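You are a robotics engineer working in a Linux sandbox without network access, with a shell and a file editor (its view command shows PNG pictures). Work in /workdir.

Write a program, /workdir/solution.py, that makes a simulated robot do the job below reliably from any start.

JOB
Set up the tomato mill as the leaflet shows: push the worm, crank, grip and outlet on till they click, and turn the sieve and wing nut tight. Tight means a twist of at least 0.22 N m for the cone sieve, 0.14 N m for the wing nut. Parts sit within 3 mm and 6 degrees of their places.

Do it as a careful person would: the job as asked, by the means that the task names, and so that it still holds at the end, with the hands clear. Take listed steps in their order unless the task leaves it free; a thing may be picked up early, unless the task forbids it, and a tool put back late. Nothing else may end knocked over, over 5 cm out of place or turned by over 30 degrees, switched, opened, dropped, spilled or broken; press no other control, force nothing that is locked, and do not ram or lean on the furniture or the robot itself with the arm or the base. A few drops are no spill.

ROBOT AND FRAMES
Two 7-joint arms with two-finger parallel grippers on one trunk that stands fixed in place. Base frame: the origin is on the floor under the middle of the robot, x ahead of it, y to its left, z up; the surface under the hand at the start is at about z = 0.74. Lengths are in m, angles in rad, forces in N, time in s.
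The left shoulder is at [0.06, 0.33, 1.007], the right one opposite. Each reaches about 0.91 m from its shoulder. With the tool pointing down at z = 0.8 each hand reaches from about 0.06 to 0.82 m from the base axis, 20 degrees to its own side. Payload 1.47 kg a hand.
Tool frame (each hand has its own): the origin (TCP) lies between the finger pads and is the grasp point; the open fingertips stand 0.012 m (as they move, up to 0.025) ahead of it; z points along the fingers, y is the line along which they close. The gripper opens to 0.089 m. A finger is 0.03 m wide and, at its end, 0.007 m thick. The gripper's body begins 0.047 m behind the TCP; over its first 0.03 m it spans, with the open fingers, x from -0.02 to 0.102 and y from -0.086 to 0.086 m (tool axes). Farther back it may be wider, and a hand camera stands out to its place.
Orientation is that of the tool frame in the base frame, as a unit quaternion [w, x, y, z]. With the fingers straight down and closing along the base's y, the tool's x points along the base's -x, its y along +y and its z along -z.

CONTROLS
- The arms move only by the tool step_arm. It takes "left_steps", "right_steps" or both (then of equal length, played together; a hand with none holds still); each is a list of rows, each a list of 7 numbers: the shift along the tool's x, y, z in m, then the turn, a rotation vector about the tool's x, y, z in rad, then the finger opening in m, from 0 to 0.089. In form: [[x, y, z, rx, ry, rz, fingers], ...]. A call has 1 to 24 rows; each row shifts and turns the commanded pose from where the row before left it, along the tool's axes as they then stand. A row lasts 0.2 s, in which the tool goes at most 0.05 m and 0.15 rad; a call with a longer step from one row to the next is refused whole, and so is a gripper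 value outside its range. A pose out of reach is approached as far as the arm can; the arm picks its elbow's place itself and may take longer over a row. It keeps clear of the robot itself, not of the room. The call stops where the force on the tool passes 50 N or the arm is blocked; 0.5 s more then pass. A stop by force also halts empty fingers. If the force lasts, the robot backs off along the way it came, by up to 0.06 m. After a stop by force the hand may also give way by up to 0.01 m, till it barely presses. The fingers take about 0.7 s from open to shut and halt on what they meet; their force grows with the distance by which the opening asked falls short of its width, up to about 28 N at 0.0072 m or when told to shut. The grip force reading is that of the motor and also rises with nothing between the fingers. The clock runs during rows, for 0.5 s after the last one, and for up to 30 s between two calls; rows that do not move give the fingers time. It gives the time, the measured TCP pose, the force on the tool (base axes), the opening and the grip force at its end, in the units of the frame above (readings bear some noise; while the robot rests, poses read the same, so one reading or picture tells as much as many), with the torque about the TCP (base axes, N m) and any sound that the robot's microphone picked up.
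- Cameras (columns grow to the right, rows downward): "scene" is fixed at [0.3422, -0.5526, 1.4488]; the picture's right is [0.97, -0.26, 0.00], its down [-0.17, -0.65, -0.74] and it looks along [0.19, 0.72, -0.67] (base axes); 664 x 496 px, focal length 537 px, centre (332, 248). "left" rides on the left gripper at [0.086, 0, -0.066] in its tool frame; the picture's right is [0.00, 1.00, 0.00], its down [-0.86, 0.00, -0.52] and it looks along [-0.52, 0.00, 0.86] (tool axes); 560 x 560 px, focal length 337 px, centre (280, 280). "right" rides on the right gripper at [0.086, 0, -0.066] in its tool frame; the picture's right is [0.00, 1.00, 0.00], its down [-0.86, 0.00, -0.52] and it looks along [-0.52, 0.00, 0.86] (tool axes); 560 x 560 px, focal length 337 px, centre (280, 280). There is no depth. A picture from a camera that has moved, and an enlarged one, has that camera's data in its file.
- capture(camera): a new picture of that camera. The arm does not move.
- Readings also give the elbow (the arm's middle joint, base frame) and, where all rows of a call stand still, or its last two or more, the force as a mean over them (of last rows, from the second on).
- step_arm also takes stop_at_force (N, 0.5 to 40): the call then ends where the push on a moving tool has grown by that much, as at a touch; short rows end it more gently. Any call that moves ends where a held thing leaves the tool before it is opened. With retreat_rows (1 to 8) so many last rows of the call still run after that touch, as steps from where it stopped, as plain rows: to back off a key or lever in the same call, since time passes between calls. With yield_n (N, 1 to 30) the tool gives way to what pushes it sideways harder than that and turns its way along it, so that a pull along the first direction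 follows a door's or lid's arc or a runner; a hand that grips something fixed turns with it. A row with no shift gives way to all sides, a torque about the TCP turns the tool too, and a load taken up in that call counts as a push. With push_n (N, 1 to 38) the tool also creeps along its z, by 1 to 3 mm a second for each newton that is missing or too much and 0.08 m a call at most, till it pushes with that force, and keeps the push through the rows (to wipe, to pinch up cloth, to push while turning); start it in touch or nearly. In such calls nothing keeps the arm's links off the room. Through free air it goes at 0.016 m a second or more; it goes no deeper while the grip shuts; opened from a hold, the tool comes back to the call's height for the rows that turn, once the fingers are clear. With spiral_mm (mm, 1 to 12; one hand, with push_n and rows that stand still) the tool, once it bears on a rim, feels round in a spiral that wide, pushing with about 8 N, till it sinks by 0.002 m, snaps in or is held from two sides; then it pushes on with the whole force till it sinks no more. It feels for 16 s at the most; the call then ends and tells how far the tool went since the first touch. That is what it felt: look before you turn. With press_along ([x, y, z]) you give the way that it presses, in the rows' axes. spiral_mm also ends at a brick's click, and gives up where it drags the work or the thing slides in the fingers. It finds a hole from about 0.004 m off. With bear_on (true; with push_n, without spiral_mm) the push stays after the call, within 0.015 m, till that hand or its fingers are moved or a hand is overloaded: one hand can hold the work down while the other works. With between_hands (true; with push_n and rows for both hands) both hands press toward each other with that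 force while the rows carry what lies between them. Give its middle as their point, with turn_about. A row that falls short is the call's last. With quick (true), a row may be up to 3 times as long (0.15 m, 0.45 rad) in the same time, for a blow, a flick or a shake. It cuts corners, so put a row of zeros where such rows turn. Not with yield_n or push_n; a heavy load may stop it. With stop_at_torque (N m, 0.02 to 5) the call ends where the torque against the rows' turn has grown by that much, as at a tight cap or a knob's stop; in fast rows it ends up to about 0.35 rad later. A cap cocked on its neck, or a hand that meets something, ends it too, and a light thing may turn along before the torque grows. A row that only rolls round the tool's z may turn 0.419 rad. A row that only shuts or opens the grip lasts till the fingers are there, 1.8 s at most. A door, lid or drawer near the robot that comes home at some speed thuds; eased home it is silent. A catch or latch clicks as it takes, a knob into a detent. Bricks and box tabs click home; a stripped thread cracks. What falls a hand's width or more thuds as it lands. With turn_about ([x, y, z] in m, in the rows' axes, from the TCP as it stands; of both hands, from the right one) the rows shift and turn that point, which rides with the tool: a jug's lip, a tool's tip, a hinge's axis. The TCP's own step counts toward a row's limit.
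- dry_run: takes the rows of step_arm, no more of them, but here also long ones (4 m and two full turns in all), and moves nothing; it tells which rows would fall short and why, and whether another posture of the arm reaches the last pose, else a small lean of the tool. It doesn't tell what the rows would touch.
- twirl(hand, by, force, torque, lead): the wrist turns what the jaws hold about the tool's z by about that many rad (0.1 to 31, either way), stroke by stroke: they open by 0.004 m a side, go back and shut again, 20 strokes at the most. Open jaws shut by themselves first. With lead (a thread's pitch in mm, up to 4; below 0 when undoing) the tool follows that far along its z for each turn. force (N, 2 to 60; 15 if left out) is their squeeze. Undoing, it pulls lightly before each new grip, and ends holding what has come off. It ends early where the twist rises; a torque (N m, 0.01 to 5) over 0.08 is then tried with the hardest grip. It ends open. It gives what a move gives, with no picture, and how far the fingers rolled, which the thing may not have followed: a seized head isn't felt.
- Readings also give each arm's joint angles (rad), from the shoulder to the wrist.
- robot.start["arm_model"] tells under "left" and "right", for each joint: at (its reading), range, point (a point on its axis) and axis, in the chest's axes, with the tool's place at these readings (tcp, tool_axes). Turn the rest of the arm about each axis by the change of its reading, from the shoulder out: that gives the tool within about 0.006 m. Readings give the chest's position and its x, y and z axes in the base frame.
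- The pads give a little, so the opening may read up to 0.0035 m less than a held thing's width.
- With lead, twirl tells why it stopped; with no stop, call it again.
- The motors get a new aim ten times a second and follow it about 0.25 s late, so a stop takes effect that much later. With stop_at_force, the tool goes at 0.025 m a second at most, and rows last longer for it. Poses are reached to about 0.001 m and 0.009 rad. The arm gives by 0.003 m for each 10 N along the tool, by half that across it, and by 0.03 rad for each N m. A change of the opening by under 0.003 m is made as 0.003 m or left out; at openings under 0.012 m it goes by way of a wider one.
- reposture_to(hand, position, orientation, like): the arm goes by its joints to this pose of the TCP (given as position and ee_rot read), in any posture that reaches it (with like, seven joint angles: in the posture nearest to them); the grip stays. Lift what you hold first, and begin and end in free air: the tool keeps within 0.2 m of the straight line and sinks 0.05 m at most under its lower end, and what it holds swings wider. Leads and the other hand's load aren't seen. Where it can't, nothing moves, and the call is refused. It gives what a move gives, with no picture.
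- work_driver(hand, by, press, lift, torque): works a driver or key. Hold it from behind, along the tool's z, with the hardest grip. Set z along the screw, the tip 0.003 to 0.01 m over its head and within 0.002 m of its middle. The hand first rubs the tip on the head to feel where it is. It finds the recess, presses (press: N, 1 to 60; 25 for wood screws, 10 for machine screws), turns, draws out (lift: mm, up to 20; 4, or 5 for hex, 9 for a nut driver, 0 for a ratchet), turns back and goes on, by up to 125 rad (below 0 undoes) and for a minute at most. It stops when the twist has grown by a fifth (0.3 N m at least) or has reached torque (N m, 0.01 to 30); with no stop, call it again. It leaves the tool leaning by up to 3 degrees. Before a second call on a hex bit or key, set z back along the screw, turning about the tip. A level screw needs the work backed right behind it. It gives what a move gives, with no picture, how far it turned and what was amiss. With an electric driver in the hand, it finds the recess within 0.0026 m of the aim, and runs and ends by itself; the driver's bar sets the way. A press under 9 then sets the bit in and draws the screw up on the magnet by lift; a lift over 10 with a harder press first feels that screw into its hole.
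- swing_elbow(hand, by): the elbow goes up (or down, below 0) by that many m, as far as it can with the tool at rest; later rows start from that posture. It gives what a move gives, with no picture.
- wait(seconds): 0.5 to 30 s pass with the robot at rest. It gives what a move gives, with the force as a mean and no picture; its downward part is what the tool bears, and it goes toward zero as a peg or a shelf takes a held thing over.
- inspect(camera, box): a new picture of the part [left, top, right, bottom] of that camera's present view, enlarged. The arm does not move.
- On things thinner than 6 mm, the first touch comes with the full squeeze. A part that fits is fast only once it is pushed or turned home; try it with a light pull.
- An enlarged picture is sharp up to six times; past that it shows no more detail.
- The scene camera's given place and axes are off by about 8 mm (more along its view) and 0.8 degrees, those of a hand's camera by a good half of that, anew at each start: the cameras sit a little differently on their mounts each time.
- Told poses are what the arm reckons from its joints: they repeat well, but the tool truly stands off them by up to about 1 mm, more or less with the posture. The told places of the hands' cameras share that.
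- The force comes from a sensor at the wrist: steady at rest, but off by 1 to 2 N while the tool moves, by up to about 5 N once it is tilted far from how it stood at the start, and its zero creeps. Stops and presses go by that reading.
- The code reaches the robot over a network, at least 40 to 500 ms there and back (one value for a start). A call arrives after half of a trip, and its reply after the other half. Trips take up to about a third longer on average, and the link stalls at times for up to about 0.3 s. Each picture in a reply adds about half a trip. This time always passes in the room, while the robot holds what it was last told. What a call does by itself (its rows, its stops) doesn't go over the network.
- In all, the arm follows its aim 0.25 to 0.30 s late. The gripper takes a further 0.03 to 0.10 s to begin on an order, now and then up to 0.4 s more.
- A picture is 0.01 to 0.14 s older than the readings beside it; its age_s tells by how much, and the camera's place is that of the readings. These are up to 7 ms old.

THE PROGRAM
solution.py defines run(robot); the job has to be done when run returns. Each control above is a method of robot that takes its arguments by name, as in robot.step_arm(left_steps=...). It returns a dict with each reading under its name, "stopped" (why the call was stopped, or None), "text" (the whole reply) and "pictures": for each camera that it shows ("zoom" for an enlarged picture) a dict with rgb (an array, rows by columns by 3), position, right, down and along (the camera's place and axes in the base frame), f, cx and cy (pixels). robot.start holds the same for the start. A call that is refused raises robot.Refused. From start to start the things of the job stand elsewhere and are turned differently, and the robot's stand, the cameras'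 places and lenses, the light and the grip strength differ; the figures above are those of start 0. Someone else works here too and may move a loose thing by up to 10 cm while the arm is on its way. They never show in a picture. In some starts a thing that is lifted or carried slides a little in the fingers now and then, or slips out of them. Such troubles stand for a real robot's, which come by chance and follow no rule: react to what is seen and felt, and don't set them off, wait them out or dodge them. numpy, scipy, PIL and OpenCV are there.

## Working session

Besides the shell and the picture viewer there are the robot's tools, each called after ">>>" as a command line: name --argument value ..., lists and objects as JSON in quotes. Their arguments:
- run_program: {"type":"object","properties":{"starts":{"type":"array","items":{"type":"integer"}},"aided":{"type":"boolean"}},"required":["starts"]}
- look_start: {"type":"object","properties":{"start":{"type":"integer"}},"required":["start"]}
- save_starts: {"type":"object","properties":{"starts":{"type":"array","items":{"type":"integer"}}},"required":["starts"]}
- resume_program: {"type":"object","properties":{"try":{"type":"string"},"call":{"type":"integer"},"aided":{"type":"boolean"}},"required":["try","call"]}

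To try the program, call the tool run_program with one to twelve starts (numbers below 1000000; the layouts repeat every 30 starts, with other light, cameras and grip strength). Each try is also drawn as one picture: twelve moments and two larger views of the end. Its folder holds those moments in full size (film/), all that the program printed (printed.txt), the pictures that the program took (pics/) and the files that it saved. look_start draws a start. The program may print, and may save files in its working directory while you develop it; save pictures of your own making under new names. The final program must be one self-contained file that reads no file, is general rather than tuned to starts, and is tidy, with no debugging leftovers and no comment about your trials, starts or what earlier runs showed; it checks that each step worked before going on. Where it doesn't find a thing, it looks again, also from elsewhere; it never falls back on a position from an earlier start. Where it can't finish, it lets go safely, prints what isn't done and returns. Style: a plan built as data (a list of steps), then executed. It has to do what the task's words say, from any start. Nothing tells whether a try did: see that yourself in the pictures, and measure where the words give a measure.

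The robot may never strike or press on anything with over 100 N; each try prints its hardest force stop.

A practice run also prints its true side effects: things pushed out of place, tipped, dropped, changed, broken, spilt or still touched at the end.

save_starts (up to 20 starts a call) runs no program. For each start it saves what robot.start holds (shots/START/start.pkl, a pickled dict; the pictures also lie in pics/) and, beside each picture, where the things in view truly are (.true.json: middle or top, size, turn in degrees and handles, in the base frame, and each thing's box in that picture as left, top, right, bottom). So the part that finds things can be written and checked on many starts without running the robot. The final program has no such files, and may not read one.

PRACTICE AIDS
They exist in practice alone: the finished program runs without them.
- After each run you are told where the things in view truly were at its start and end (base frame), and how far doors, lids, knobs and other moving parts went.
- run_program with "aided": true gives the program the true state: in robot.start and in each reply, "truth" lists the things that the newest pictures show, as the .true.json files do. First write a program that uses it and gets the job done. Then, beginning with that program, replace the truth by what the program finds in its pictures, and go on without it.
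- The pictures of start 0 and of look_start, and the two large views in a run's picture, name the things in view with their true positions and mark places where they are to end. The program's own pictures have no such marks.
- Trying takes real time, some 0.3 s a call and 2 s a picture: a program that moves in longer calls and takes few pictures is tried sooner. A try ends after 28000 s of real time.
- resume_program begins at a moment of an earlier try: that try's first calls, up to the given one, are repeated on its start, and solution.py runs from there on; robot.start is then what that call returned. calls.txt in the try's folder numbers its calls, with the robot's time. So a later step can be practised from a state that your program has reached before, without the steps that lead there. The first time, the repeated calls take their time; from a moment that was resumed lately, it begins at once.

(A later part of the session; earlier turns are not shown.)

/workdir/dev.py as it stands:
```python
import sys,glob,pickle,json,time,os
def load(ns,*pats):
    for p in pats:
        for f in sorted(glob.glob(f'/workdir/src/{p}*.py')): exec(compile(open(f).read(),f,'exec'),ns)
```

```bash
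cd /workdir && cat src/4*
```

```text
# ---------------------------------------------------------------- kinematics

class Chain:
    """One arm's kinematics, worked out for many postures at a time."""

    def __init__(self, model, chest):
        self.zero = np.array(model["at"])
        self.low, self.high = np.array(model["range"]).T
        self.points = apply(chest, model["point"])
        self.axes = unit(model["axis"]) @ chest[:3, :3].T
        self.tool = chest @ aimed(model["tcp"], model["tool_axes"][2], model["tool_axes"][0])
        self.cross = np.array([np.cross(np.eye(3), axis) for axis in self.axes])

    def links(self, q):
        """How each link has moved from the model's posture: postures by 7 by 4 by 4."""
        angle = (np.atleast_2d(q) - self.zero)[:, :, None, None]
        R = np.eye(3) + np.sin(angle) * self.cross + (1 - np.cos(angle)) * (self.cross @ self.cross)
        T = np.zeros(R.shape[:2] + (4, 4))
        T[..., :3, :3], T[..., 3, 3] = R, 1
        T[..., :3, 3] = self.points - (R @ self.points[:, :, None])[..., 0]
        for joint in range(1, 7):
            T[:, joint] = T[:, joint - 1] @ T[:, joint]
        return T

    def tcp(self, q):
        return self.links(q)[:, 6] @ self.tool

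    def jacobian(self, q):
        T = self.links(q)
        tool = T[:, 6] @ self.tool
        axes = (T[..., :3, :3] @ self.axes[:, :, None])[..., 0]
        points = (T[..., :3, :3] @ self.points[:, :, None])[..., 0] + T[..., :3, 3]
        columns = np.concatenate([np.cross(axes, tool[:, None, :3, 3] - points), 0.3 * axes], 2)
        return tool, columns.transpose(0, 2, 1)

    def solve(self, goal, q, rounds):
        """Draws postures toward their goals with the least motion; tells which got there."""
        q = np.array(np.atleast_2d(q), float)
        for left in range(rounds, -1, -1):
            tool, J = self.jacobian(q)
            spin = np.cross(tool[:, :3, :3], goal[..., :3, :3], axis=-2).sum(-1) / 2
            error = np.concatenate([goal[..., :3, 3] - tool[:, :3, 3], 0.3 * spin], 1)
            size = np.linalg.norm(error, axis=1)
            if not left or (size < 1e-5).all():
                return q, (size < 5e-4) & ((tool * goal)[:, :3, :3].sum((1, 2)) > 2)
            damping = (1e-6 + 0.05 * size ** 2)[:, None, None] * np.eye(6)
            Jt = J.transpose(0, 2, 1)
            step = (Jt @ np.linalg.solve(J @ Jt + damping, error[..., None]))[..., 0]
            q += step / np.maximum(1, np.abs(step).max(1, keepdims=True) / 0.6)

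    def slack(self, q):
        """How far the postures are from the nearest end of a joint's range."""
        return np.minimum(q - self.low, self.high - q).min(-1)


# The left arm as strings of balls: link, then (x, y, z, radius) in mm from the shoulder with all joints
# at zero. The right arm is its mirror image.
ARM_BALLS = (
    (0, ((0, 0, -220, 56), (0, 0, 0, 56))),
    (1, ((0, -70, 0, 52), (0, -92, 85, 40), (0, -5, 185, 52))),
    (2, ((0, 0, 205, 50), (52, 0, 293, 54))),
    (3, ((52, 40, 293, 48), (52, 88, 293, 48), (-25, 90, 370, 44), (-25, 0, 385, 46), (-25, 0, 470, 43))),
    (4, ((-25, 8, 490, 42), (-25, 88, 560, 30), (-25, 78, 635, 42))),
    (5, ((-25, 40, 635, 42), (-25, 0, 635, 44), (-101, 0, 632, 48), (-101, 0, 725, 39))),
)


def beads(knots):
    """Balls in m, strung closely through the given (x, y, z, radius) knots in mm."""
    knots = np.array(knots, float)
    runs = [np.linspace(a, b, int(np.linalg.norm((b - a)[:3]) / min(a[3], b[3])) + 1, endpoint=False)
            for a, b in zip(knots, knots[1:])]
    return np.concatenate(runs + [knots[-1:]]) * MM


@functools.lru_cache(maxsize=None)
def hand_balls(gap):
    """The gripper at an opening, with its camera, as balls in the tool's frame."""
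    y, z = gap / 2 / MM, fingertip(gap) / MM
    knee = np.interp(gap, (0, 0.04, OPEN), (45, 62, 80)), np.interp(gap, (0, 0.04, OPEN), (-46, -52, -70))
    strings = [((33, 0, -115, 7), (81, 0, -83, 7)), ((86, 0, -82, 21),)]
    for s in (1, -1):
        strings += [((x, s * (y + 3.5), z - 4, 4.2), (x, s * (y + 3.5), z - 38, 4.2)) for x in (-12, 12)]
        strings += [((-8, s * (y + 3.5), z - 4, 4), (8, s * (y + 3.5), z - 4, 4)),
                    ((0, s * (y + 7.5), z - 15, 7.5), (0, s * (y + 7.5), z - 40, 7.5)),
                    ((-7, s * (y + 12), z - 48, 10), (7, s * (y + 12), z - 48, 10)),
                    ((0, s * (y + 14), z - 52, 11), (0, s * knee[0], knee[1], 11), (0, s * 40, -90, 11)),
                    ((0, s * 32, -67, 24), (0, s * 24, -100, 32), (0, s * 16, -135, 36)),
                    ((0, s * 10, -67, 23),), ((0, s * 42, -160, 14),),
                    ((-40, s * 9, -89, 15), (-40, s * 9, -107, 15))]
    return np.concatenate([beads(knots) for knots in strings])


def spread_out(T, points):
    """The points carried by each of many poses."""
    return points @ np.swapaxes(T[..., :3, :3], -1, -2) + T[..., None, :3, 3]


def crowding(clearance, ample):
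    """The cost of a clearance: none when it is ample, endless when nothing is left of it."""
    return np.where(clearance > 0, np.maximum(1 - clearance / ample, 0) ** 2, np.inf)


class Arm(Chain):
    """An arm with its bulk, and a stock of postures over the counter from which to solve for others."""

    def __init__(self, hand, model, chest):
        super().__init__(model, chest)
        mirror = (1, 1 if hand == "left" else -1, 1)
        upright = self.links(np.zeros(7))[0]
        balls = [(link, apply(inverse(upright[link]), self.points[0] + ball[:3] * mirror), ball[3])
                 for link, knots in ARM_BALLS for ball in beads(knots)]
        self.outer = slice(sum(link == 0 for link, _, _ in balls) + 1, len(balls))
        balls += [(6, apply(self.tool, ball[:3]), ball[3]) for ball in hand_balls(OPEN) if ball[3] > 0.02]
        self.link, self.centres, self.radii = (np.array(column) for column in zip(*balls))
        self.pairs = np.nonzero(self.link[:, None] + 3 <= self.link)
        q = np.random.default_rng(0).uniform((-2.6, -1.7, -2.6, 0.3, -2.4, -0.6, 0), (2.6, 1.7, 2.6, 2.9, 2.4, 2.8, 0),
                                             (60000, 7))
        tool = self.tcp(q)
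        x, y, z = tool[:, :3, 3].T
        useful = (x > 0.1) & (abs(y) < 0.8) & (z > TABLE - 0.05) & (z < TABLE + 0.5) & (tool[:, 2, 2] < 0.3)
        self.stock, self.stock_tools = q[useful], tool[useful]
        self.index = cKDTree(self.key(self.stock_tools))

    @staticmethod
    def key(tool):
        return np.concatenate([tool[:, :3, 3] - 0.2 * tool[:, :3, 2], 0.25 * tool[:, :3, 2]], 1)

    def postures(self, goals, each=12):
        """Postures that reach the goals, and the number of the goal for each."""
        near = self.index.query(self.key(goals), each)[1].ravel()
        goal = np.repeat(np.arange(len(goals)), each)
        q, tool = self.stock[near], self.stock_tools[near]
        roll = np.arctan2(*[(tool[:, :3, k] * goals[goal, :3, 0]).sum(1) for k in (1, 0)])
        q[:, 6] = roll * np.sign(self.axes[6] @ self.tool[:3, 2])
        q, reached = self.solve(goals[goal], q, 8)
        q[:, ::2] = (q[:, ::2] + np.pi) % (2 * np.pi) - np.pi
        good = reached & (self.slack(q) > 0.1)
        return q[good], goal[good]

    def bulk(self, q):
        """The centres of the arm's balls in each posture."""
        T = self.links(q)[:, self.link]
        return (T[..., :3, :3] @ self.centres[:, :, None])[..., 0] + T[..., :3, 3]

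    def clearance(self, q, room):
        """How far each posture's links are from the room and from each other."""
        centres = self.bulk(q)
        first, second = self.pairs
        own = np.linalg.norm(centres[:, first] - centres[:, second], axis=2) - self.radii[first] - self.radii[second]
        return np.minimum(own.min(1), room.clearance(centres[:, self.outer], self.radii[self.outer]) - 0.005)

    def strain(self, q):
        """The cost of postures near a joint's end or near a stretched or folded arm."""
        J = self.jacobian(q)[1]
        agility = np.sqrt(np.maximum(np.linalg.eigvalsh(J @ J.transpose(0, 2, 1))[:, 0], 0))
        return crowding(self.slack(q) - 0.1, 0.35) + 2 * crowding(agility - 0.03, 0.06)


# ---------------------------------------------------------------- keeping clear

# What stands round the bolted mill, as boxes in mm in its frame.
SURROUNDINGS = MM * np.array([
    [(-2000, 480, -900), (2000, 900, 2000)],    # side wall
    [(390, -2000, -900), (900, 2000, 2000)],    # back wall
    [(-130, -350, -130), (100, -250, -105)],    # foot of the stave rack
    [(-121, -328, -130), (75, -260, -12)],      # its staves
    [(-260, -900, -130), (-160, -234, -95)],    # small parts of the grape press
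    [(-125, -900, -130), (140, -410, -30)],     # its tray
    [(-30, -600, -130), (60, -500, 200)],       # its spindle
    [(115, -900, -130), (330, -290, 140)],      # its leaflet
])
WORKTOP = MM * np.array([(-305, -240), (200, 470)])
FAR = 0.04


def bounds(points):
    return np.float32([points.min(0), points.max(0)])


class Room:
    """What one arm must keep clear of: counter, surroundings, things as (shape, pose), and balls."""

    def __init__(self, mill, floor, things, balls=()):
        self.mill, self.floor, self.balls = mill, floor, balls
        self.boxes = np.float32(SURROUNDINGS + mill[:3, 3])
        self.things = [(shape, inverse(T), bounds(apply(T, shape.corners))) for shape, T in things]

    def clearance(self, centres, radii, counter=True):
        """The least clearance in each row of balls, up to FAR. Large balls stand for rougher shapes."""
        radii = np.broadcast_to(np.float32(radii + 0.2 * np.maximum(radii - 0.008, 0)), centres.shape[:-1]).ravel()
        points = centres.reshape(-1, 3)
        columns = np.ascontiguousarray(points.T, np.float32)
        free = np.minimum(columns[2] - radii - (self.floor if counter else 0), FAR)

        def outside(box):
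            return np.sqrt(sum(np.maximum(np.maximum(low - column, column - high), 0) ** 2
                               for column, low, high in zip(columns, *box))) - radii

        for box in self.boxes:
            free = np.minimum(free, outside(box))
        for shape, to_shape, box in self.things:
            near = np.flatnonzero(outside(box) < free)
            free[near] = np.minimum(free[near], shape.distance(apply(to_shape, points[near])) - radii[near])
        if len(self.balls):
            near = np.flatnonzero(outside(bounds(self.balls[:, :3])) - 0.08 < free)
            distance = (cdist(points[near], self.balls[:, :3]) - self.balls[:, 3]).min(1)
            free[near] = np.minimum(free[near], distance - radii[near] - 0.015)
        return free.reshape(centres.shape[:-1]).min(-1, initial=FAR)

    def around(self, poses, balls, counter=True):
        """The clearance of balls carried by each pose."""
        return self.clearance(spread_out(poses, balls[:, :3]), balls[:, 3], counter)


def follow(arm, room, ways, now):
    """For each way (a row of tool poses) the cost of the best posture in which to begin it, and that posture."""
    costs, best = np.full(len(ways), np.inf), np.zeros((len(ways), 7))
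    if not len(ways):
        return costs, best
    first, way = arm.postures(ways[:, 0])
    habit = 0.03 * ((first - now) ** 2) @ (0.5, 1, 0.5, 1, 1, 1, 0.3) + 0.02 * first ** 2 @ (1, 3, 1, 0, 2, 0, 0)
    q, worst = first, np.zeros(len(first))
    for k in range(ways.shape[1]):
        q, reached = arm.solve(ways[way, k], q, 4)
        worst = np.maximum(worst, arm.strain(q) + 2 * crowding(arm.clearance(q, room), 0.035))
        alive = reached & np.isfinite(worst)
        first, way, habit, q, worst = (values[alive] for values in (first, way, habit, q, worst))
    order = np.argsort(-(habit + worst))
    costs[way[order]], best[way[order]] = (habit + worst)[order], first[order]
    return costs, best


def route(arm, room, start, goal, balls, laden):
    """Postures through which the joints can go straight from start to goal; None if there are none.

    The balls ride with the tool. A laden hand stays low and over the counter where it can.
    """
    rng = np.random.default_rng(1)
    ends = np.array([start, goal])
    end_tools = arm.tcp(ends)

    def clearance(q):
        return np.stack([arm.clearance(q, room) + 0.01, room.around(arm.tcp(q), balls)], 1)

    at_ends = np.minimum(clearance(ends) - 0.001, 0.7 * clearance(ends))

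    def free(q):
        away = np.linalg.norm(q[:, None] - ends, axis=2)[..., None]
        return (clearance(q) > np.minimum(0.02, (at_ends + 0.02 * np.maximum(away - 0.05, 0)).min(1))).all(1)

    def toll(q):
        x, _, z = (arm.tcp(q)[:, :3, 3] - room.mill[:3, 3]).T
        risk = 20 * np.maximum(WORKTOP[0, 0] + 0.05 - x, 0) + 6 * np.maximum(z - 0.05, 0)
        return np.mean(risk if laden else 6 * np.maximum(0.05 - z, 0))

    for count in (60, 240, 700):
        base = rng.choice([0, 1, 0.5, 0.3, 0.7], count, p=[0.3, 0.3, 0.2, 0.1, 0.1])[:, None] * (goal - start) + start
        size = rng.uniform(0.2, 1 + count / 400, (count, 1))
        tools = arm.tcp(base)
        tools[:, :3, 3] += size * (rng.normal((-0.03, 0, 0.1), 0.07, (count, 3)) - 0.05 * tools[:, :3, 2])
        nodes = arm.solve(tools, base, 6)[0] + size * rng.normal(0, 0.05 + count / 2500, (count, 7))
        nodes = np.concatenate([ends, nodes[(arm.slack(nodes) > 0.15) & np.isfinite(arm.strain(nodes)) & free(nodes)]])
        lengths = np.linalg.norm((nodes[:, None] - nodes) * (0.7, 1, 0.7, 1, 0.7, 0.7, 0.3), axis=2) + 0.3
        checked = set()
        while len(checked) < 2 * count:
            total, before = dijkstra(lengths, indices=0, return_predecessors=True)
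            if not np.isfinite(total[1]):
                break
            path = [1]
            while path[-1]:
                path.append(before[path[-1]])
            untried = [leg for leg in zip(path, path[1:]) if frozenset(leg) not in checked]
            if not untried:
                return nodes[path[-2::-1]]
            a, b = untried[0]
            checked.add(frozenset((a, b)))
            q = np.linspace(nodes[a], nodes[b], int(lengths[a, b] / 0.04))[1:-1]
            clear = free(q[::5]).all() and free(q).all()
            lengths[a, b] = lengths[b, a] = lengths[a, b] * (1 + toll(q)) if clear else np.inf
    return None


# ---------------------------------------------------------------- grasps

@dataclass(eq=False)
class Grasp:
    tool: np.ndarray    # the tool's pose in the part's frame
    width: float
    cost: float

    @property
    def opening(self):
        return min(self.width + 0.016, OPEN)


def pinches(width, low, high, tilts, floor=-1000, past=None, frame=np.eye(4), cost=0.0):
    """Grasps that close along a frame's y on its z axis between low and high (mm).

    The tool leans from that axis by each of the tilts (degrees), with its camera on either side. The
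    fingers stay above floor, and reach no farther than past beyond the axis.
    """
    tip = fingertip(width * MM) / MM
    pad = np.array([(x, 0, tip - z) for x in np.linspace(-14, 14, 15) for z in np.linspace(1.5, 22.5, 15)])
    corners = np.array([(x, 0, tip - z) for x in (-12, 12) for z in (4, 36)])
    grasps = []
    for tilt in np.radians(tilts):
        T = turn(Y * (np.pi + tilt))
        spots = apply(T, pad)
        rise = max((low + high) / 2 - spots[:, 2].mean(), floor + 4 - apply(T, corners)[:, 2].min())
        touching = spots[(spots[:, 2] + rise > low) & (spots[:, 2] + rise < high)]
        aside = -touching[:, 0].mean()
        if past is not None:
            aside = max(aside, 4 - past - apply(T, corners)[:, 0].min())
        T = frame @ shift(aside * MM, 0, rise * MM) @ T
        grasps += [Grasp(T @ turn(Z * roll), width * MM, cost) for roll in (0, np.pi)]
    return grasps


def rim(x, y, outward):
    """The frame for pinching a wall that stands at (x, y) in mm."""
    return aimed((x * MM, y * MM, 0), Z, np.cross(outward, Z))


def degrees(first, last, step=15):
    return np.arange(first, last + 1, step)


ALONG_ARM = aimed((0, 0, 0.012), X, Y)
GRASPS = {
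    WORM: pinches(40, 112, 142.4, degrees(60, 105), past=12),
    BUSH: pinches(28, 0, 10, degrees(0, 50, 10), floor=1.8),
    CRANK: (pinches(6, 35, 60, np.r_[degrees(-135, -45), degrees(45, 135)], past=10.3, frame=ALONG_ARM)
            + pinches(25, 0, 20, degrees(-90, 45), floor=2)),
    NUT: pinches(19.4, 0, 14.5, degrees(-50, 50, 10), floor=3),
    GRIP: pinches(25, 31, 51, degrees(0, 90)) + pinches(25, 31, 51, degrees(45, 105), past=10.3, cost=0.1),
    SIEVE: pinches(44, 30, 55, degrees(30, 105), floor=30),
    OUTLET: pinches(42, 20, 38, degrees(0, 135)),
    HOPPER: pinches(5, 58, 76, degrees(-30, 30), floor=59, frame=rim(0, 59, Y)),
    PUSHER: pinches(28, 91, 107, degrees(0, 90)) + pinches(28, 91, 107, degrees(45, 90), past=11.5, cost=0.1),
    DISH: [grasp for frame in (rim(40, 22, X), rim(40, -22, X), rim(0, 55, Y))
           for grasp in pinches(4, 14, 36, degrees(-60, 60), floor=10, frame=frame)],
    CUP: pinches(56, 30, 46, degrees(0, 75)) + pinches(7, 28, 46, degrees(-30, 30), frame=rim(0, 24, Y), cost=0.7),
}


def spins(part, count=24):
    """The moves about its own axis that leave a part as it was."""
    count = part.sides or count
    return np.array([turn(Z * 2 * np.pi * k / count) for k in range(count)])
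```

```bash
cd /workdir && cat src/5* src/6*
```

```text
# ---------------------------------------------------------------- the robot

class Setback(Exception):
    """Something did not go as planned; the step may be tried again."""


class Rig:
    """The robot's controls in terms of poses, with the newest readings."""

    def __init__(self, robot):
        self.robot, self.readings = robot, dict(robot.start)
        chest = pose(robot.start["chest position"], np.array(robot.start["chest axes"]).T)
        self.arms = {hand: Arm(hand, robot.start["arm_model"][hand], chest) for hand in HANDS}
        self.eyes = {hand: Eye(robot.start["pictures"][hand]) for hand in HANDS}
        self.asked = dict.fromkeys(HANDS, OPEN)
        self.trim = dict.fromkeys(HANDS, np.eye(4))

    def call(self, control, **arguments):
        try:
            reply = getattr(self.robot, control)(**arguments)
        except self.robot.Refused as refusal:
            raise Setback(f"{control} was refused: {refusal}") from None
        self.readings.update(reply)
        return reply

    def joints(self, hand):
        return np.array(self.readings[hand + "_joint angles"])

    def gap(self, hand):
        return round(float(np.clip(self.readings[hand + "_finger_gap"], 0, OPEN)), 4)

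    def force(self, hand):
        return np.array(self.readings[hand + "_contact_force"])

    def torque(self, hand):
        return np.array(self.readings[hand + "_wrist_torque"])

    def tool(self, hand):
        rotation = Rotation.from_quat(np.roll(self.readings[hand + "_ee_rot"], -1)).as_matrix()
        return self.trim[hand] @ pose(self.readings[hand + "_position"], rotation)

    def rest(self):
        return self.call("wait", seconds=0.5)

    def rows(self, hand, steps, **options):
        rows = [[*map(float, step), float(self.asked[hand])] for step in steps]
        return self.call("step_arm", **{hand + "_steps": rows}, **options)

    def glide(self, hand, *goals, pace=0.02, spin=0.1, **options):
        """Moves the tool straight through the goals, by pace (m) and spin (rad) a row at most."""
        poses = [self.tool(hand)]
        for goal in goals:
            poses += between(poses[-1], goal, pace, spin)
        steps = [untwist(inverse(a) @ b) for a, b in zip(poses, poses[1:])]
        for first in range(0, len(steps), 24):
            reply = self.rows(hand, steps[first:first + 24], **options)
            if reply["stopped"]:
                break
        return reply

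    def grip(self, hand, opening):
        self.asked[hand] = min(max(opening, 0.0), OPEN)
        return self.rows(hand, [np.zeros(6)])

    def swing(self, hand, q):
        """Goes straight by the joints to a posture, in legs over which the tool's path bends little."""
        arm, now = self.arms[hand], self.joints(hand)
        places = arm.tcp(np.linspace(now, q, 21))[:, :3, 3]
        bend = np.linalg.norm(places - np.linspace(places[0], places[-1], 21), axis=1).max()
        if bend > 0.15 or places[:, 2].min() < places[[0, -1], 2].min() - 0.035:
            reply = self.swing(hand, (now + q) / 2)
            return reply if reply["stopped"] else self.swing(hand, q)
        goal = arm.tcp(q)[0]
        quaternion = np.roll(Rotation.from_matrix(goal[:3, :3]).as_quat(), 1)
        return self.call("reposture_to", hand=hand, position=(goal[:3, 3] - self.eyes[hand].offset).tolist(),
                         orientation=quaternion.tolist(), like=q.tolist())

    def picture(self, hand, point=None, radius=None):
        """The hand camera's whole view, or the part of it round a point; None if the point is out of view."""
        eye = self.eyes[hand]
        if point is None:
            picture = self.call("capture", camera=hand)["pictures"][hand]
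        else:
            x, y, z = apply(inverse(self.tool(hand) @ eye.mount), point)
            middle = np.array([x, y]) / max(z, 0.01) * eye.f + eye.centre
            half = int(np.clip(radius / max(z, 0.01) * eye.f, eye.size / 12, eye.size / 2))
            if (np.abs(middle - eye.size / 2) > (eye.size + half) / 2).any():
                return None
            left, top = np.clip(middle - half, 0, eye.size - 2 * half).astype(int).tolist()
            reply = self.call("inspect", camera=hand, box=[left, top, left + 2 * half, top + 2 * half])
            picture = reply["pictures"]["zoom"]
        view = View(picture, eye, self.gap(hand))
        self.trim[hand] = view.tool @ inverse(self.tool(hand)) @ self.trim[hand]
        return view


# ---------------------------------------------------------------- the bench: what stands where

def other(hand):
    return HANDS[1 - HANDS.index(hand)]


def load_balls(part, T):
    """A part as small balls, in the frame in which T gives its pose."""
    points = apply(T, part.shape.skin[::len(part.shape.skin) // 250 + 1])
    return np.c_[points, np.full(len(points), 0.002)]


def viewpoints(target, distance, azimuths, elevations):
    """Camera poses that look at the target from the given directions (degrees), rolled every way."""
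    poses = []
    for azimuth, elevation in np.radians(list(itertools.product(azimuths, elevations))):
        out = np.array([np.cos(azimuth) * np.cos(elevation), np.sin(azimuth) * np.cos(elevation), np.sin(elevation)])
        level = aimed(target + distance * out, -out, (-np.sin(azimuth), np.cos(azimuth), 0))
        poses += [level @ turn(Z * roll) for roll in np.radians(degrees(0, 330, 30))]
    return np.array(poses)


class Bench:
    """Knows where the mill and its parts are, and moves the arms among them."""

    def __init__(self, rig):
        self.rig = rig
        self.mill = None
        self.floor = TABLE + 0.12    # the arms stay above this until the parts are found
        self.fixtures = []      # (shape, pose) of the mill, the leaflet and the worm's rest
        self.poses = {}         # of the parts that no hand holds
        self.held = {}          # for a hand, its part and the part's pose in the tool's frame
        self.mounted = []

    def things(self, *but):
        return self.fixtures + [(part.shape, T) for part, T in self.poses.items() if part not in but]

    def carried(self, hand):
        """The hand with its load, as balls in the tool's frame."""
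        balls = hand_balls(self.rig.gap(hand))
        return np.concatenate([balls, load_balls(*self.held[hand])]) if hand in self.held else balls

    def room(self, things, beside=None):
        """The room with the given things in it, and with the arm of the hand named by beside."""
        if beside is None:
            return Room(self.mill, self.floor, things)
        arm, hand = self.rig.arms[beside], self.carried(beside)[::2]
        balls = np.concatenate([np.c_[arm.bulk(self.rig.joints(beside))[0], arm.radii],
                                np.c_[apply(self.rig.tool(beside), hand[:, :3]), hand[:, 3]]])
        return Room(self.mill, self.floor, things, balls)

    def travel(self, hand, q, make_way=True):
        """Takes an arm to a posture. The other arm is parked first if it is in the way."""
        rig, arm = self.rig, self.rig.arms[hand]
        if make_way and self.in_the_way(hand, np.linspace(rig.joints(hand), q, 8)[1:]):
            self.park(other(hand))
        path = route(arm, self.room(self.things(), other(hand)), rig.joints(hand), q, self.carried(hand),
                     hand in self.held)
        if path is None:
            raise Setback(f"the {hand} arm finds no free way")
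        for posture in path:
            reply = rig.swing(hand, posture)
            if reply["stopped"]:
                raise Setback(f"the {hand} arm stopped on its way: {reply['stopped']}")
        rig.rest()

    def in_the_way(self, hand, q):
        """Whether the other arm is near this one in any of the postures."""
        arm, second = self.rig.arms[hand], self.rig.arms[other(hand)]
        bulk = np.concatenate([*arm.bulk(q), arm.tcp(q)[:, :3, 3]])
        beside = np.concatenate([*second.bulk(self.rig.joints(other(hand))), [self.rig.tool(other(hand))[:3, 3]]])
        return cdist(bulk, beside).min() < 0.2

    def park(self, hand):
        side = 1 if hand == "left" else -1
        y = min(0.4 * side, self.mill[1, 3] + 0.33)
        poses = [aimed((x, y, z), (lean, 0, -1), (np.cos(roll), np.sin(roll), 0)) for x in (0.27, 0.32)
                 for z in (1.1, 1.16) for lean in (0, 0.3) for roll in np.radians(degrees(0, 315, 45))]
        self.go_to_any(hand, np.array(poses), make_way=False)

    def go_to_any(self, hand, tools, costs=0.0, make_way=True):
        """Takes the hand to the handiest of the tool poses; gives that pose's number."""
        room = self.room(self.things(), None if make_way else other(hand))
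        costs = costs + crowding(room.around(tools, self.carried(hand)) - 0.015, 0.025)
        fitting = np.flatnonzero(np.isfinite(costs))
        reach, q = follow(self.rig.arms[hand], room, tools[fitting, None], self.rig.joints(hand))
        if not np.isfinite(reach).any():
            raise Setback(f"the {hand} hand cannot get where it is needed")
        best = np.argmin(costs[fitting] + reach)
        self.travel(hand, q[best], make_way)
        return fitting[best]

    def look_from(self, hand, cameras, costs=0.0, make_way=True):
        return self.go_to_any(hand, cameras @ inverse(self.rig.eyes[hand].mount), costs, make_way)


# ---------------------------------------------------------------- looking

SURE = 0.42     # the score from which a close picture counts as showing a part


class Lookout(Bench):
    """Finds the mill and the parts with the hand cameras."""

    def survey(self):
        rig = self.rig
        views = [View(rig.readings["pictures"][hand], rig.eyes[hand], rig.gap(hand)) for hand in HANDS]
        self.find_mill(views)
        close = []
        for hand, azimuths in (("right", (255, 185)), ("left", (105, 175))):
            for azimuth in azimuths:
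                cameras = viewpoints(self.mill[:3, 3], 0.26, (azimuth - 10, azimuth + 10), (45, 55))
                rolled = cameras[:, :3, 0] @ rig.tool(hand)[:3, 1]
                self.look_from(hand, cameras, np.abs(rolled))
                close += [rig.picture(hand), rig.picture(hand, self.mill[:3, 3], 0.075)]
        views = [self.overview(hand, -0.09, y) for hand, y in zip(HANDS, (0.27, -0.08))]
        self.mill = calibrate(list(rig.eyes.values()), close + views, self.mill, (4, 2, 1, 0.7))
        self.fixtures[0] = MILL, self.mill
        for part in PARTS:
            self.spot(part, views + close[::4], HANDS, usual=True)
        for part in PARTS:
            if part not in self.poses:
                self.search(part)
        worm = self.poses[WORM]
        self.fixtures.append((WORM_REST, aimed((*apply(worm, WORM.shape.middle)[:2], TABLE), Z, worm[:3, 2])))
        self.floor = TABLE

    def find_mill(self, views):
        """Finds the mill and its leaflet. If the pictures don't show the mill, the hands turn for others."""
        rig = self.rig
        for _ in range(4):
            fits = [settle(views, MILL, guess, (0.01, 0.01, 0.001, 1e-4, 1e-4, 0.01), (12, 8, 6, 4, 3, 2), play=0.005)
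                    for view in views
                    for guess in sweep([Chart(view, ())], MILL, [shift(z=TABLE + AXIS_HEIGHT)],
                                       ((0.35, -0.4), (0.9, 0.6)), count=2)]
            mill, support = max(fits, key=lambda entry: entry[1], default=(None, 0))
            if support > 0.32:
                break
            for hand in HANDS:
                rig.glide(hand, rig.tool(hand) @ turn(0.5 * Z * np.sign(rig.joints(hand)[6])))
            views = [rig.picture(hand) for hand in HANDS]
        else:
            raise Setback("the mill is nowhere to be seen")
        self.mill = calibrate(list(rig.eyes.values()), views, mill, (14, 10, 7, 5, 3, 2, 1))
        self.fixtures = [(MILL, self.mill)]
        guesses = sweep([Chart(view, self.fixtures) for view in views], LEAFLET,
                        [shift(z=TABLE) @ turn(Z * yaw) for yaw in np.arange(-0.15, 0.16, 0.015)],
                        self.mill[:2, 3] + ((0.07, -0.1), (0.24, 0.25)), count=6)
        fits = [settle(views, LEAFLET, guess, (0.01, 0.01, 0.001, 1e-4, 0.01, 0.05), (10, 6, 4, 2), self.fixtures)
                for guess in guesses]
        self.fixtures += [(LEAFLET, T) for T, _ in sorted(fits, key=lambda entry: -entry[1])[:1]]

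    def overview(self, hand, x, y, make_way=True):
        """A picture of the counter from high above a place, given in the mill's frame."""
        self.look_from(hand, viewpoints(apply(self.mill, (x, y, -AXIS_HEIGHT)), 0.42, (180,), (70, 80, 90)),
                       np.repeat((0.4, 0.1, 0), 12), make_way)
        return self.rig.picture(hand)

    def close_look(self, hand, part, guess):
        """Fits a resting part in an enlarged picture; gives its score and pose."""
        view = self.rig.picture(hand, apply(guess, part.shape.middle), part.shape.radius + 0.015)
        if view is None:
            return 0.0, guess
        return examine([view], part, guess, self.things(part), (4, 2.5, 1.5, 1, 0.7))

    def spot(self, part, views, hands, usual):
        """Seeks the part in pictures, and has one of the hands confirm it from where that stands."""
        for score, guess in candidates(views, part, self.things(part), self.mill[:2, 3] + WORKTOP, usual):
            for hand in sorted(hands, key=lambda hand: apart(self.rig.tool(hand), guess)[0]) * bool(score > 0.2):
                close_score, T = self.close_look(hand, part, guess)
                if close_score > SURE:
                    self.poses[part] = T
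                    return True
        return False

    def search(self, part, near=None):
        """Looks for a part from several places, first near the given point."""
        self.poses.pop(part, None)
        places = [(-0.15, -0.08), (-0.15, 0.25), (0.06, -0.1), (0.06, 0.2), (-0.2, 0.08), (0.0, 0.35)]
        if near is not None:
            x, y, _ = apply(inverse(self.mill), near)
            first = np.clip((x, y), (-0.2, -0.15), (0.04, 0.33))
            places = [first] + sorted(places, key=lambda place: np.linalg.norm(place - first))
        for x, y in places:
            hand = "left" if self.mill[1, 3] + y > 0.1 else "right"
            try:
                view = self.overview(hand, x, y)
            except Setback:
                continue
            if self.spot(part, [view], [hand], usual=True) or self.spot(part, [view], [hand], usual=False):
                return
        raise Setback(f"the {part.name} is nowhere to be seen")
```

```bash
cd /workdir && cat dv.py mont.py; ls runs/* | head -100; ls v | head -80; ls shots/0; cat shots/0/*scene*.true.json | head -c 3000
```

```text
from dev import *
load(globals(),'00','10','2','3')
from mont import *
np.set_printoptions(precision=3,suppress=True,linewidth=200)
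def draw(v,shape,T,im,things=(),n=300):
    s=Sight(v,shape,lambda x:inverse(v.camera)@T,v.cover(things),n); _,px,n,c=s.trace(0); su=s.support(0)
    for p,k in zip(px,su): cv2.circle(im,tuple(np.round(p*16).astype(int).tolist()),10,(0,255,0) if k>0.4 else (0,80,255),-1,cv2.LINE_AA,4)
    return im
NAMES={'white worm':'worm','brass bush':'bush','mill crank':'crank','wing nut':'wing nut','crank grip':'grip','cone sieve':'sieve','skin outlet':'outlet','red hopper':'hopper','beech pusher':'pusher','sauce dish':'dish','skin cup':'cup'}
def truth(i):
    out={}
    for f in glob.glob(f'/workdir/shots/{i}/pics/*.true.json'):
        for t in json.load(open(f))['things']: out[NAMES.get(t['name'],t['name'])]=t
    return out
import sys
from PIL import Image
def mont(files, out, cols, scale=1.0, rot=0):
    ims=[Image.open(f).convert('RGB') for f in files]
    if rot: ims=[i.rotate(rot) for i in ims]
    w=int(max(i.width for i in ims)*scale); h=int(max(i.height for i in ims)*scale)
    rows=(len(ims)+cols-1)//cols
    M=Image.new('RGB',(w*cols,h*rows))
    for k,i in enumerate(ims):
        M.paste(i.resize((int(i.width*scale),int(i.height*scale)),Image.LANCZOS),((k%cols)*w,(k//cols)*h))
    M.save(out)
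if __name__=='__main__':
    mont(sys.argv[4:],sys.argv[1],int(sys.argv[2]),float(sys.argv[3]))
def marr(arrs,out,cols,scale=1.0,labels=None):
    from PIL import ImageDraw
    ims=[Image.fromarray(a) for a in arrs]
    w=int(max(i.width for i in ims)*scale); h=int(max(i.height for i in ims)*scale)
    rows=(len(ims)+cols-1)//cols
    M=Image.new('RGB',(w*cols,h*rows))
    for k,i in enumerate(ims):
        M.paste(i.resize((int(i.width*scale),int(i.height*scale)),Image.LANCZOS),((k%cols)*w,(k//cols)*h))
        if labels: ImageDraw.Draw(M).text(((k%cols)*w+3,(k//cols)*h+3),str(labels[k]),fill=(255,255,0),stroke_width=1,stroke_fill=(0,0,0),font_size=14)
    M.save(out)
runs/002_start0:
calls.txt
film
film.png
pics
printed.txt
solution.py

runs/003_start0:
calls.txt
film
film.png
pics
printed.txt
solution.py

runs/004_start0:
calls.txt
film
film.png
log.txt
pics
printed.txt
solution.py
survey.pkl

runs/005_start0:
calls.txt
film
film.png
log.txt
pics
printed.txt
solution.py
survey.pkl

runs/006_start0:
calls.txt
film
film.png
log.txt
pics
printed.txt
solution.py
state_75.pkl
views.pkl

runs/007_start0:
029_look_hopper.jpg
030_look_outlet.jpg
031_look_cup.jpg
032_look_pusher.jpg
033_look_grip.jpg
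034_look_bush.jpg
035_look_sieve.jpg
036_look_dish.jpg
037_look_worm.jpg
038_look_worm.jpg
039_look_worm.jpg
040_look_worm.jpg
041_look_crank.jpg
042_look_wingnut.jpg
043_look_wingnut.jpg
044_look_wingnut.jpg
045_look_wingnut.jpg
046_look_wingnut.jpg
047_look_wingnut.jpg
051_look_worm.jpg
052_look_worm.jpg
053_look_worm.jpg
054_look_worm.jpg
055_look_worm.jpg
056_look_worm.jpg
057_look_worm.jpg
061_look_worm.jpg
062_look_worm.jpg
063_look_worm.jpg
064_look_worm.jpg
071_look_worm.jpg
072_look_worm.jpg
073_look_worm.jpg
081_look_worm.jpg
082_look_worm.jpg
086_look_worm.jpg
087_look_worm.jpg
088_look_worm.jpg
089_look_worm.jpg
090_look_worm.jpg
calls.txt
film
film.png
log.txt
pics
printed.txt
solution.py
above.npy
m1.png
m2.png
pics
start.pklcat: 'shots/0/*scene*.true.json': No such file or directory
```

View /workdir/start0/pics/000_scene.png

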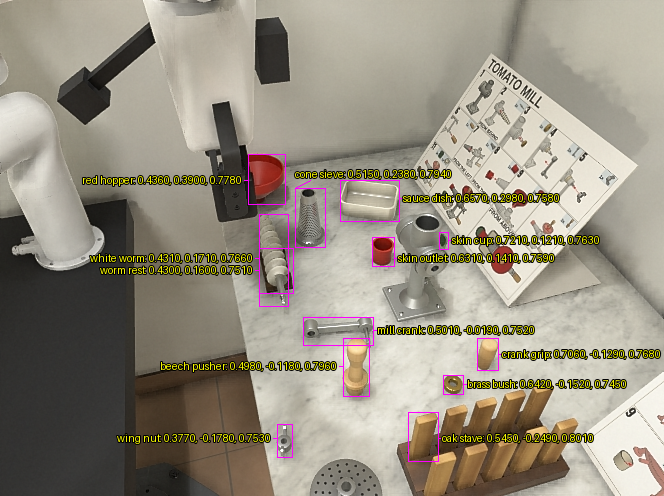

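```bash
cd /workdir && cat dev.py; ls shots/0/pics; python -c "
import json;d=json.load(open('shots/0/pics/000_scene.true.json'))
for k,v in d.items():
    if k!='things': print(k,v)
for t in d['things']: print(t)
"; ls runs/002_start0/pics | head -60; cat lf.py | head -40; tail -40 runs/007_start0/printed.txt
```

```text
import sys,glob,pickle,json,time,os
def load(ns,*pats):
    for p in pats:
        for f in sorted(glob.glob(f'/workdir/src/{p}*.py')): exec(compile(open(f).read(),f,'exec'),ns)
000_left.json
000_left.png
000_left.true.json
000_right.json
000_right.png
000_right.true.json
000_scene.json
000_scene.png
000_scene.true.json
time_s 0.0
{'name': 'brass bush', 'centre': [0.642, -0.152, 0.745], 'size': [0.028, 0.028, 0.01], 'yaw': -152.0, 'tilt': 0, 'foot_top_z': [0.74, 0.75], 'box': [443, 375, 463, 394]}
{'name': 'red hopper', 'centre': [0.436, 0.39, 0.778], 'size': [0.124, 0.124, 0.076], 'yaw': 28.0, 'tilt': 0, 'foot_top_z': [0.74, 0.816], 'box': [248, 154, 285, 204]}
{'name': 'beech pusher', 'centre': [0.498, -0.118, 0.796], 'size': [0.038, 0.038, 0.113], 'yaw': 177.0, 'tilt': 0, 'foot_top_z': [0.74, 0.853], 'box': [343, 338, 369, 396]}
{'name': 'sauce dish', 'centre': [0.657, 0.298, 0.758], 'size': [0.085, 0.115, 0.036], 'yaw': 63.0, 'tilt': 0, 'foot_top_z': [0.74, 0.776], 'box': [340, 180, 399, 221]}
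{'name': 'skin cup', 'centre': [0.721, 0.121, 0.763], 'size': [0.056, 0.055, 0.046], 'yaw': 150.0, 'tilt': 0, 'foot_top_z': [0.74, 0.786], 'box': [439, 232, 448, 249]}
{'name': 'white worm', 'centre': [0.431, 0.171, 0.766], 'size': [0.04, 0.04, 0.233], 'yaw': 88.0, 'tilt': 90, 'foot_top_z': [0.746, 0.787], 'box': [259, 214, 288, 306]}
{'name': 'cone sieve', 'centre': [0.515, 0.238, 0.794], 'size': [0.06, 0.06, 0.109], 'yaw': 110.0, 'tilt': 0, 'foot_top_z': [0.74, 0.849], 'box': [295, 188, 325, 247]}
{'name': 'skin outlet', 'centre': [0.631, 0.141, 0.759], 'size': [0.042, 0.042, 0.038], 'yaw': -26.0, 'tilt': 0, 'foot_top_z': [0.74, 0.778], 'box': [372, 237, 394, 266]}
{'name': 'mill crank', 'centre': [0.501, -0.019, 0.752], 'size': [0.115, 0.025, 0.05], 'yaw': -9.0, 'tilt': 91, 'foot_top_z': [0.739, 0.765], 'box': [303, 317, 373, 345]}
{'name': 'wing nut', 'centre': [0.377, -0.178, 0.753], 'size': [0.042, 0.02, 0.025], 'yaw': 72.0, 'tilt': 0, 'foot_top_z': [0.74, 0.765], 'box': [277, 424, 292, 457]}
{'name': 'crank grip', 'centre': [0.706, -0.129, 0.768], 'size': [0.025, 0.025, 0.057], 'yaw': -20.0, 'tilt': 0, 'foot_top_z': [0.74, 0.797], 'box': [477, 338, 498, 370]}
{'name': 'oak stave', 'centre': [0.545, -0.249, 0.801], 'size': [0.026, 0.01, 0.11], 'yaw': -180.0, 'tilt': 0, 'foot_top_z': [0.746, 0.856], 'box': [408, 412, 438, 461]}
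{'name': 'worm rest', 'centre': [0.43, 0.16, 0.751], 'size': [0.1, 0.048, 0.022], 'yaw': -92.0, 'tilt': 0, 'foot_top_z': [0.74, 0.761], 'box': [259, 248, 293, 293]}
000_left.json
000_left.png
000_right.json
000_right.png
000_scene.json
000_scene.png
001_zoom.json
001_zoom.png
002_zoom.json
002_zoom.png
from dims import *
p=A[1][2]; im=p['rgb']
# panel corners (approx) refine by line fits
g=cv2.cvtColor(im,cv2.COLOR_RGB2GRAY).astype(np.float32)
def line(a,b):
    a,b=np.array(a,float),np.array(b,float); n=unit((b-a)[::-1]*[-1,1]); P=[]
    for t in np.linspace(.05,.95,60):
        c=a+t*(b-a); o=np.arange(-2.5,2.6,.25); s=cv2.remap(g,(c+o[:,None]*n)[None].astype(np.float32),None,cv2.INTER_CUBIC)[0]
        P.append(c+o[np.argmin(s)]*n)
    vx,vy,x0,y0=cv2.fitLine(np.array(P,np.float32),cv2.DIST_HUBER,0,.01,.01).ravel()
    return np.cross([x0,y0,1],[x0+vx,y0+vy,1])
C=[(25,171),(552,155),(556,442),(4,455)]
L=[line(C[i],C[(i+1)%4]) for i in range(4)]
Q=np.array([np.cross(L[i-1],L[i]) for i in range(4)]); Q=Q[:,:2]/Q[:,2:]; print(Q)
K=np.array([[p['f'],0,p['cx']-.5],[0,p['f'],p['cy']-.5],[0,0,1]])
H=cv2.getPerspectiveTransform(np.float32([[1,1],[0,1],[0,0],[1,0]]),Q.astype(np.float32)); M=np.linalg.inv(K)@H
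asp=np.linalg.norm(M[:,0])/np.linalg.norm(M[:,1]); print(asp,np.degrees(angle_of(M[:,0],M[:,1])))
W=1800; h=int(W/asp)
out=cv2.warpPerspective(im,H@np.diag([1/W,1/h,1]),(W,h),flags=cv2.WARP_INVERSE_MAP|cv2.INTER_CUBIC)
for x in range(0,W,50): cv2.line(out,(x,h-40),(x,h-(15 if x%100 else 0)),(0,0,255),1); 
for x in range(0,W,100): cv2.putText(out,str(x),(x+2,h-45),0,.45,(0,0,255))
for y in range(0,h,50): cv2.line(out,(0,y),(30,y),(0,0,255),1); cv2.putText(out,str(y),(32,y+4),0,.45,(0,0,255))
Image.fromarray(out).save('v/m1.png'); np.save('v/above.npy',out)
Traceback (most recent call last):
  File "solution.py", line 1352, in run
    b=begin(robot); b.survey(); P(untwist(b.mill)*1000,[(untwist(inverse(CAMERA)@e.mount)*1000,e.offset*1000) for e in b.rig.eyes.values()]); snapshot(b,'surveyed')
                    ~~~~~~~~^^
  File "solution.py", line 1227, in survey
    self.search(part)
    ~~~~~~~~~~~^^^^^^
  File "solution.py", line 1296, in search
    raise Setback(f"the {part.name} is nowhere to be seen")
<run_path>.Setback: the worm is nowhere to be seen
```

```bash
cd /workdir && ls runs/003_start0/pics runs/004_start0/pics | head -120; cat runs/003_start0/calls.txt | cut -c1-150 | head -40
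```

```text
runs/003_start0/pics:
000_left.json
000_left.png
000_right.json
000_right.png
000_scene.json
000_scene.png
002_left.json
002_left.png
003_zoom.json
003_zoom.png
004_zoom.json
004_zoom.png
005_zoom.json
005_zoom.png
006_zoom.json
006_zoom.png
007_zoom.json
007_zoom.png
008_zoom.json
008_zoom.png
009_zoom.json
009_zoom.png
011_zoom.json
011_zoom.png
012_zoom.json
012_zoom.png

runs/004_start0/pics:
000_left.json
000_left.png
000_right.json
000_right.png
000_scene.json
000_scene.png
002_left.json
002_left.png
003_zoom.json
003_zoom.png
004_zoom.json
004_zoom.png
007_left.json
007_left.png
008_zoom.json
008_zoom.png
009_zoom.json
009_zoom.png
010_zoom.json
010_zoom.png
011_zoom.json
011_zoom.png
012_zoom.json
012_zoom.png
014_left.json
014_left.png
015_zoom.json
015_zoom.png
018_left.json
018_left.png
019_zoom.json
019_zoom.png
021_left.json
021_left.png
022_zoom.json
022_zoom.png
023_zoom.json
023_zoom.png
024_zoom.json
024_zoom.png
025_zoom.json
025_zoom.png
026_zoom.json
026_zoom.png
027_zoom.json
027_zoom.png
028_zoom.json
028_zoom.png
031_left.json
031_left.png
033_left.json
033_left.png
034_zoom.json
034_zoom.png
037_left.json
037_left.png
038_zoom.json
038_zoom.png
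040_left.json
040_left.png
041_zoom.json
041_zoom.png
043_left.json
043_left.png
046_left.json
046_left.png
048_right.json
048_right.png
049_zoom.json
049_zoom.png
050_zoom.json
050_zoom.png
051_zoom.json
051_zoom.png
054_right.json
054_right.png
055_zoom.json
055_zoom.png
056_zoom.json
056_zoom.png
057_zoom.json
057_zoom.png
058_zoom.json
058_zoom.png
059_zoom.json
059_zoom.png
061_right.json
061_right.png
064_right.json
064_right.png
065_zoom.json
1 3.1 s step_arm
2 3.2 s capture
3 3.5 s inspect
4 3.7 s inspect
5 4.0 s inspect
6 4.2 s inspect
7 4.5 s inspect
8 4.8 s inspect
9 5.0 s inspect
10 5.3 s inspect
11 5.5 s inspect
12 5.8 s dry_run
```

```bash
cd /workdir && python mont.py v/m1.png 3 1.0 runs/003_start0/pics/00[3-9]_zoom.png runs/003_start0/pics/01[12]_zoom.png
```

```text
(no output)
```

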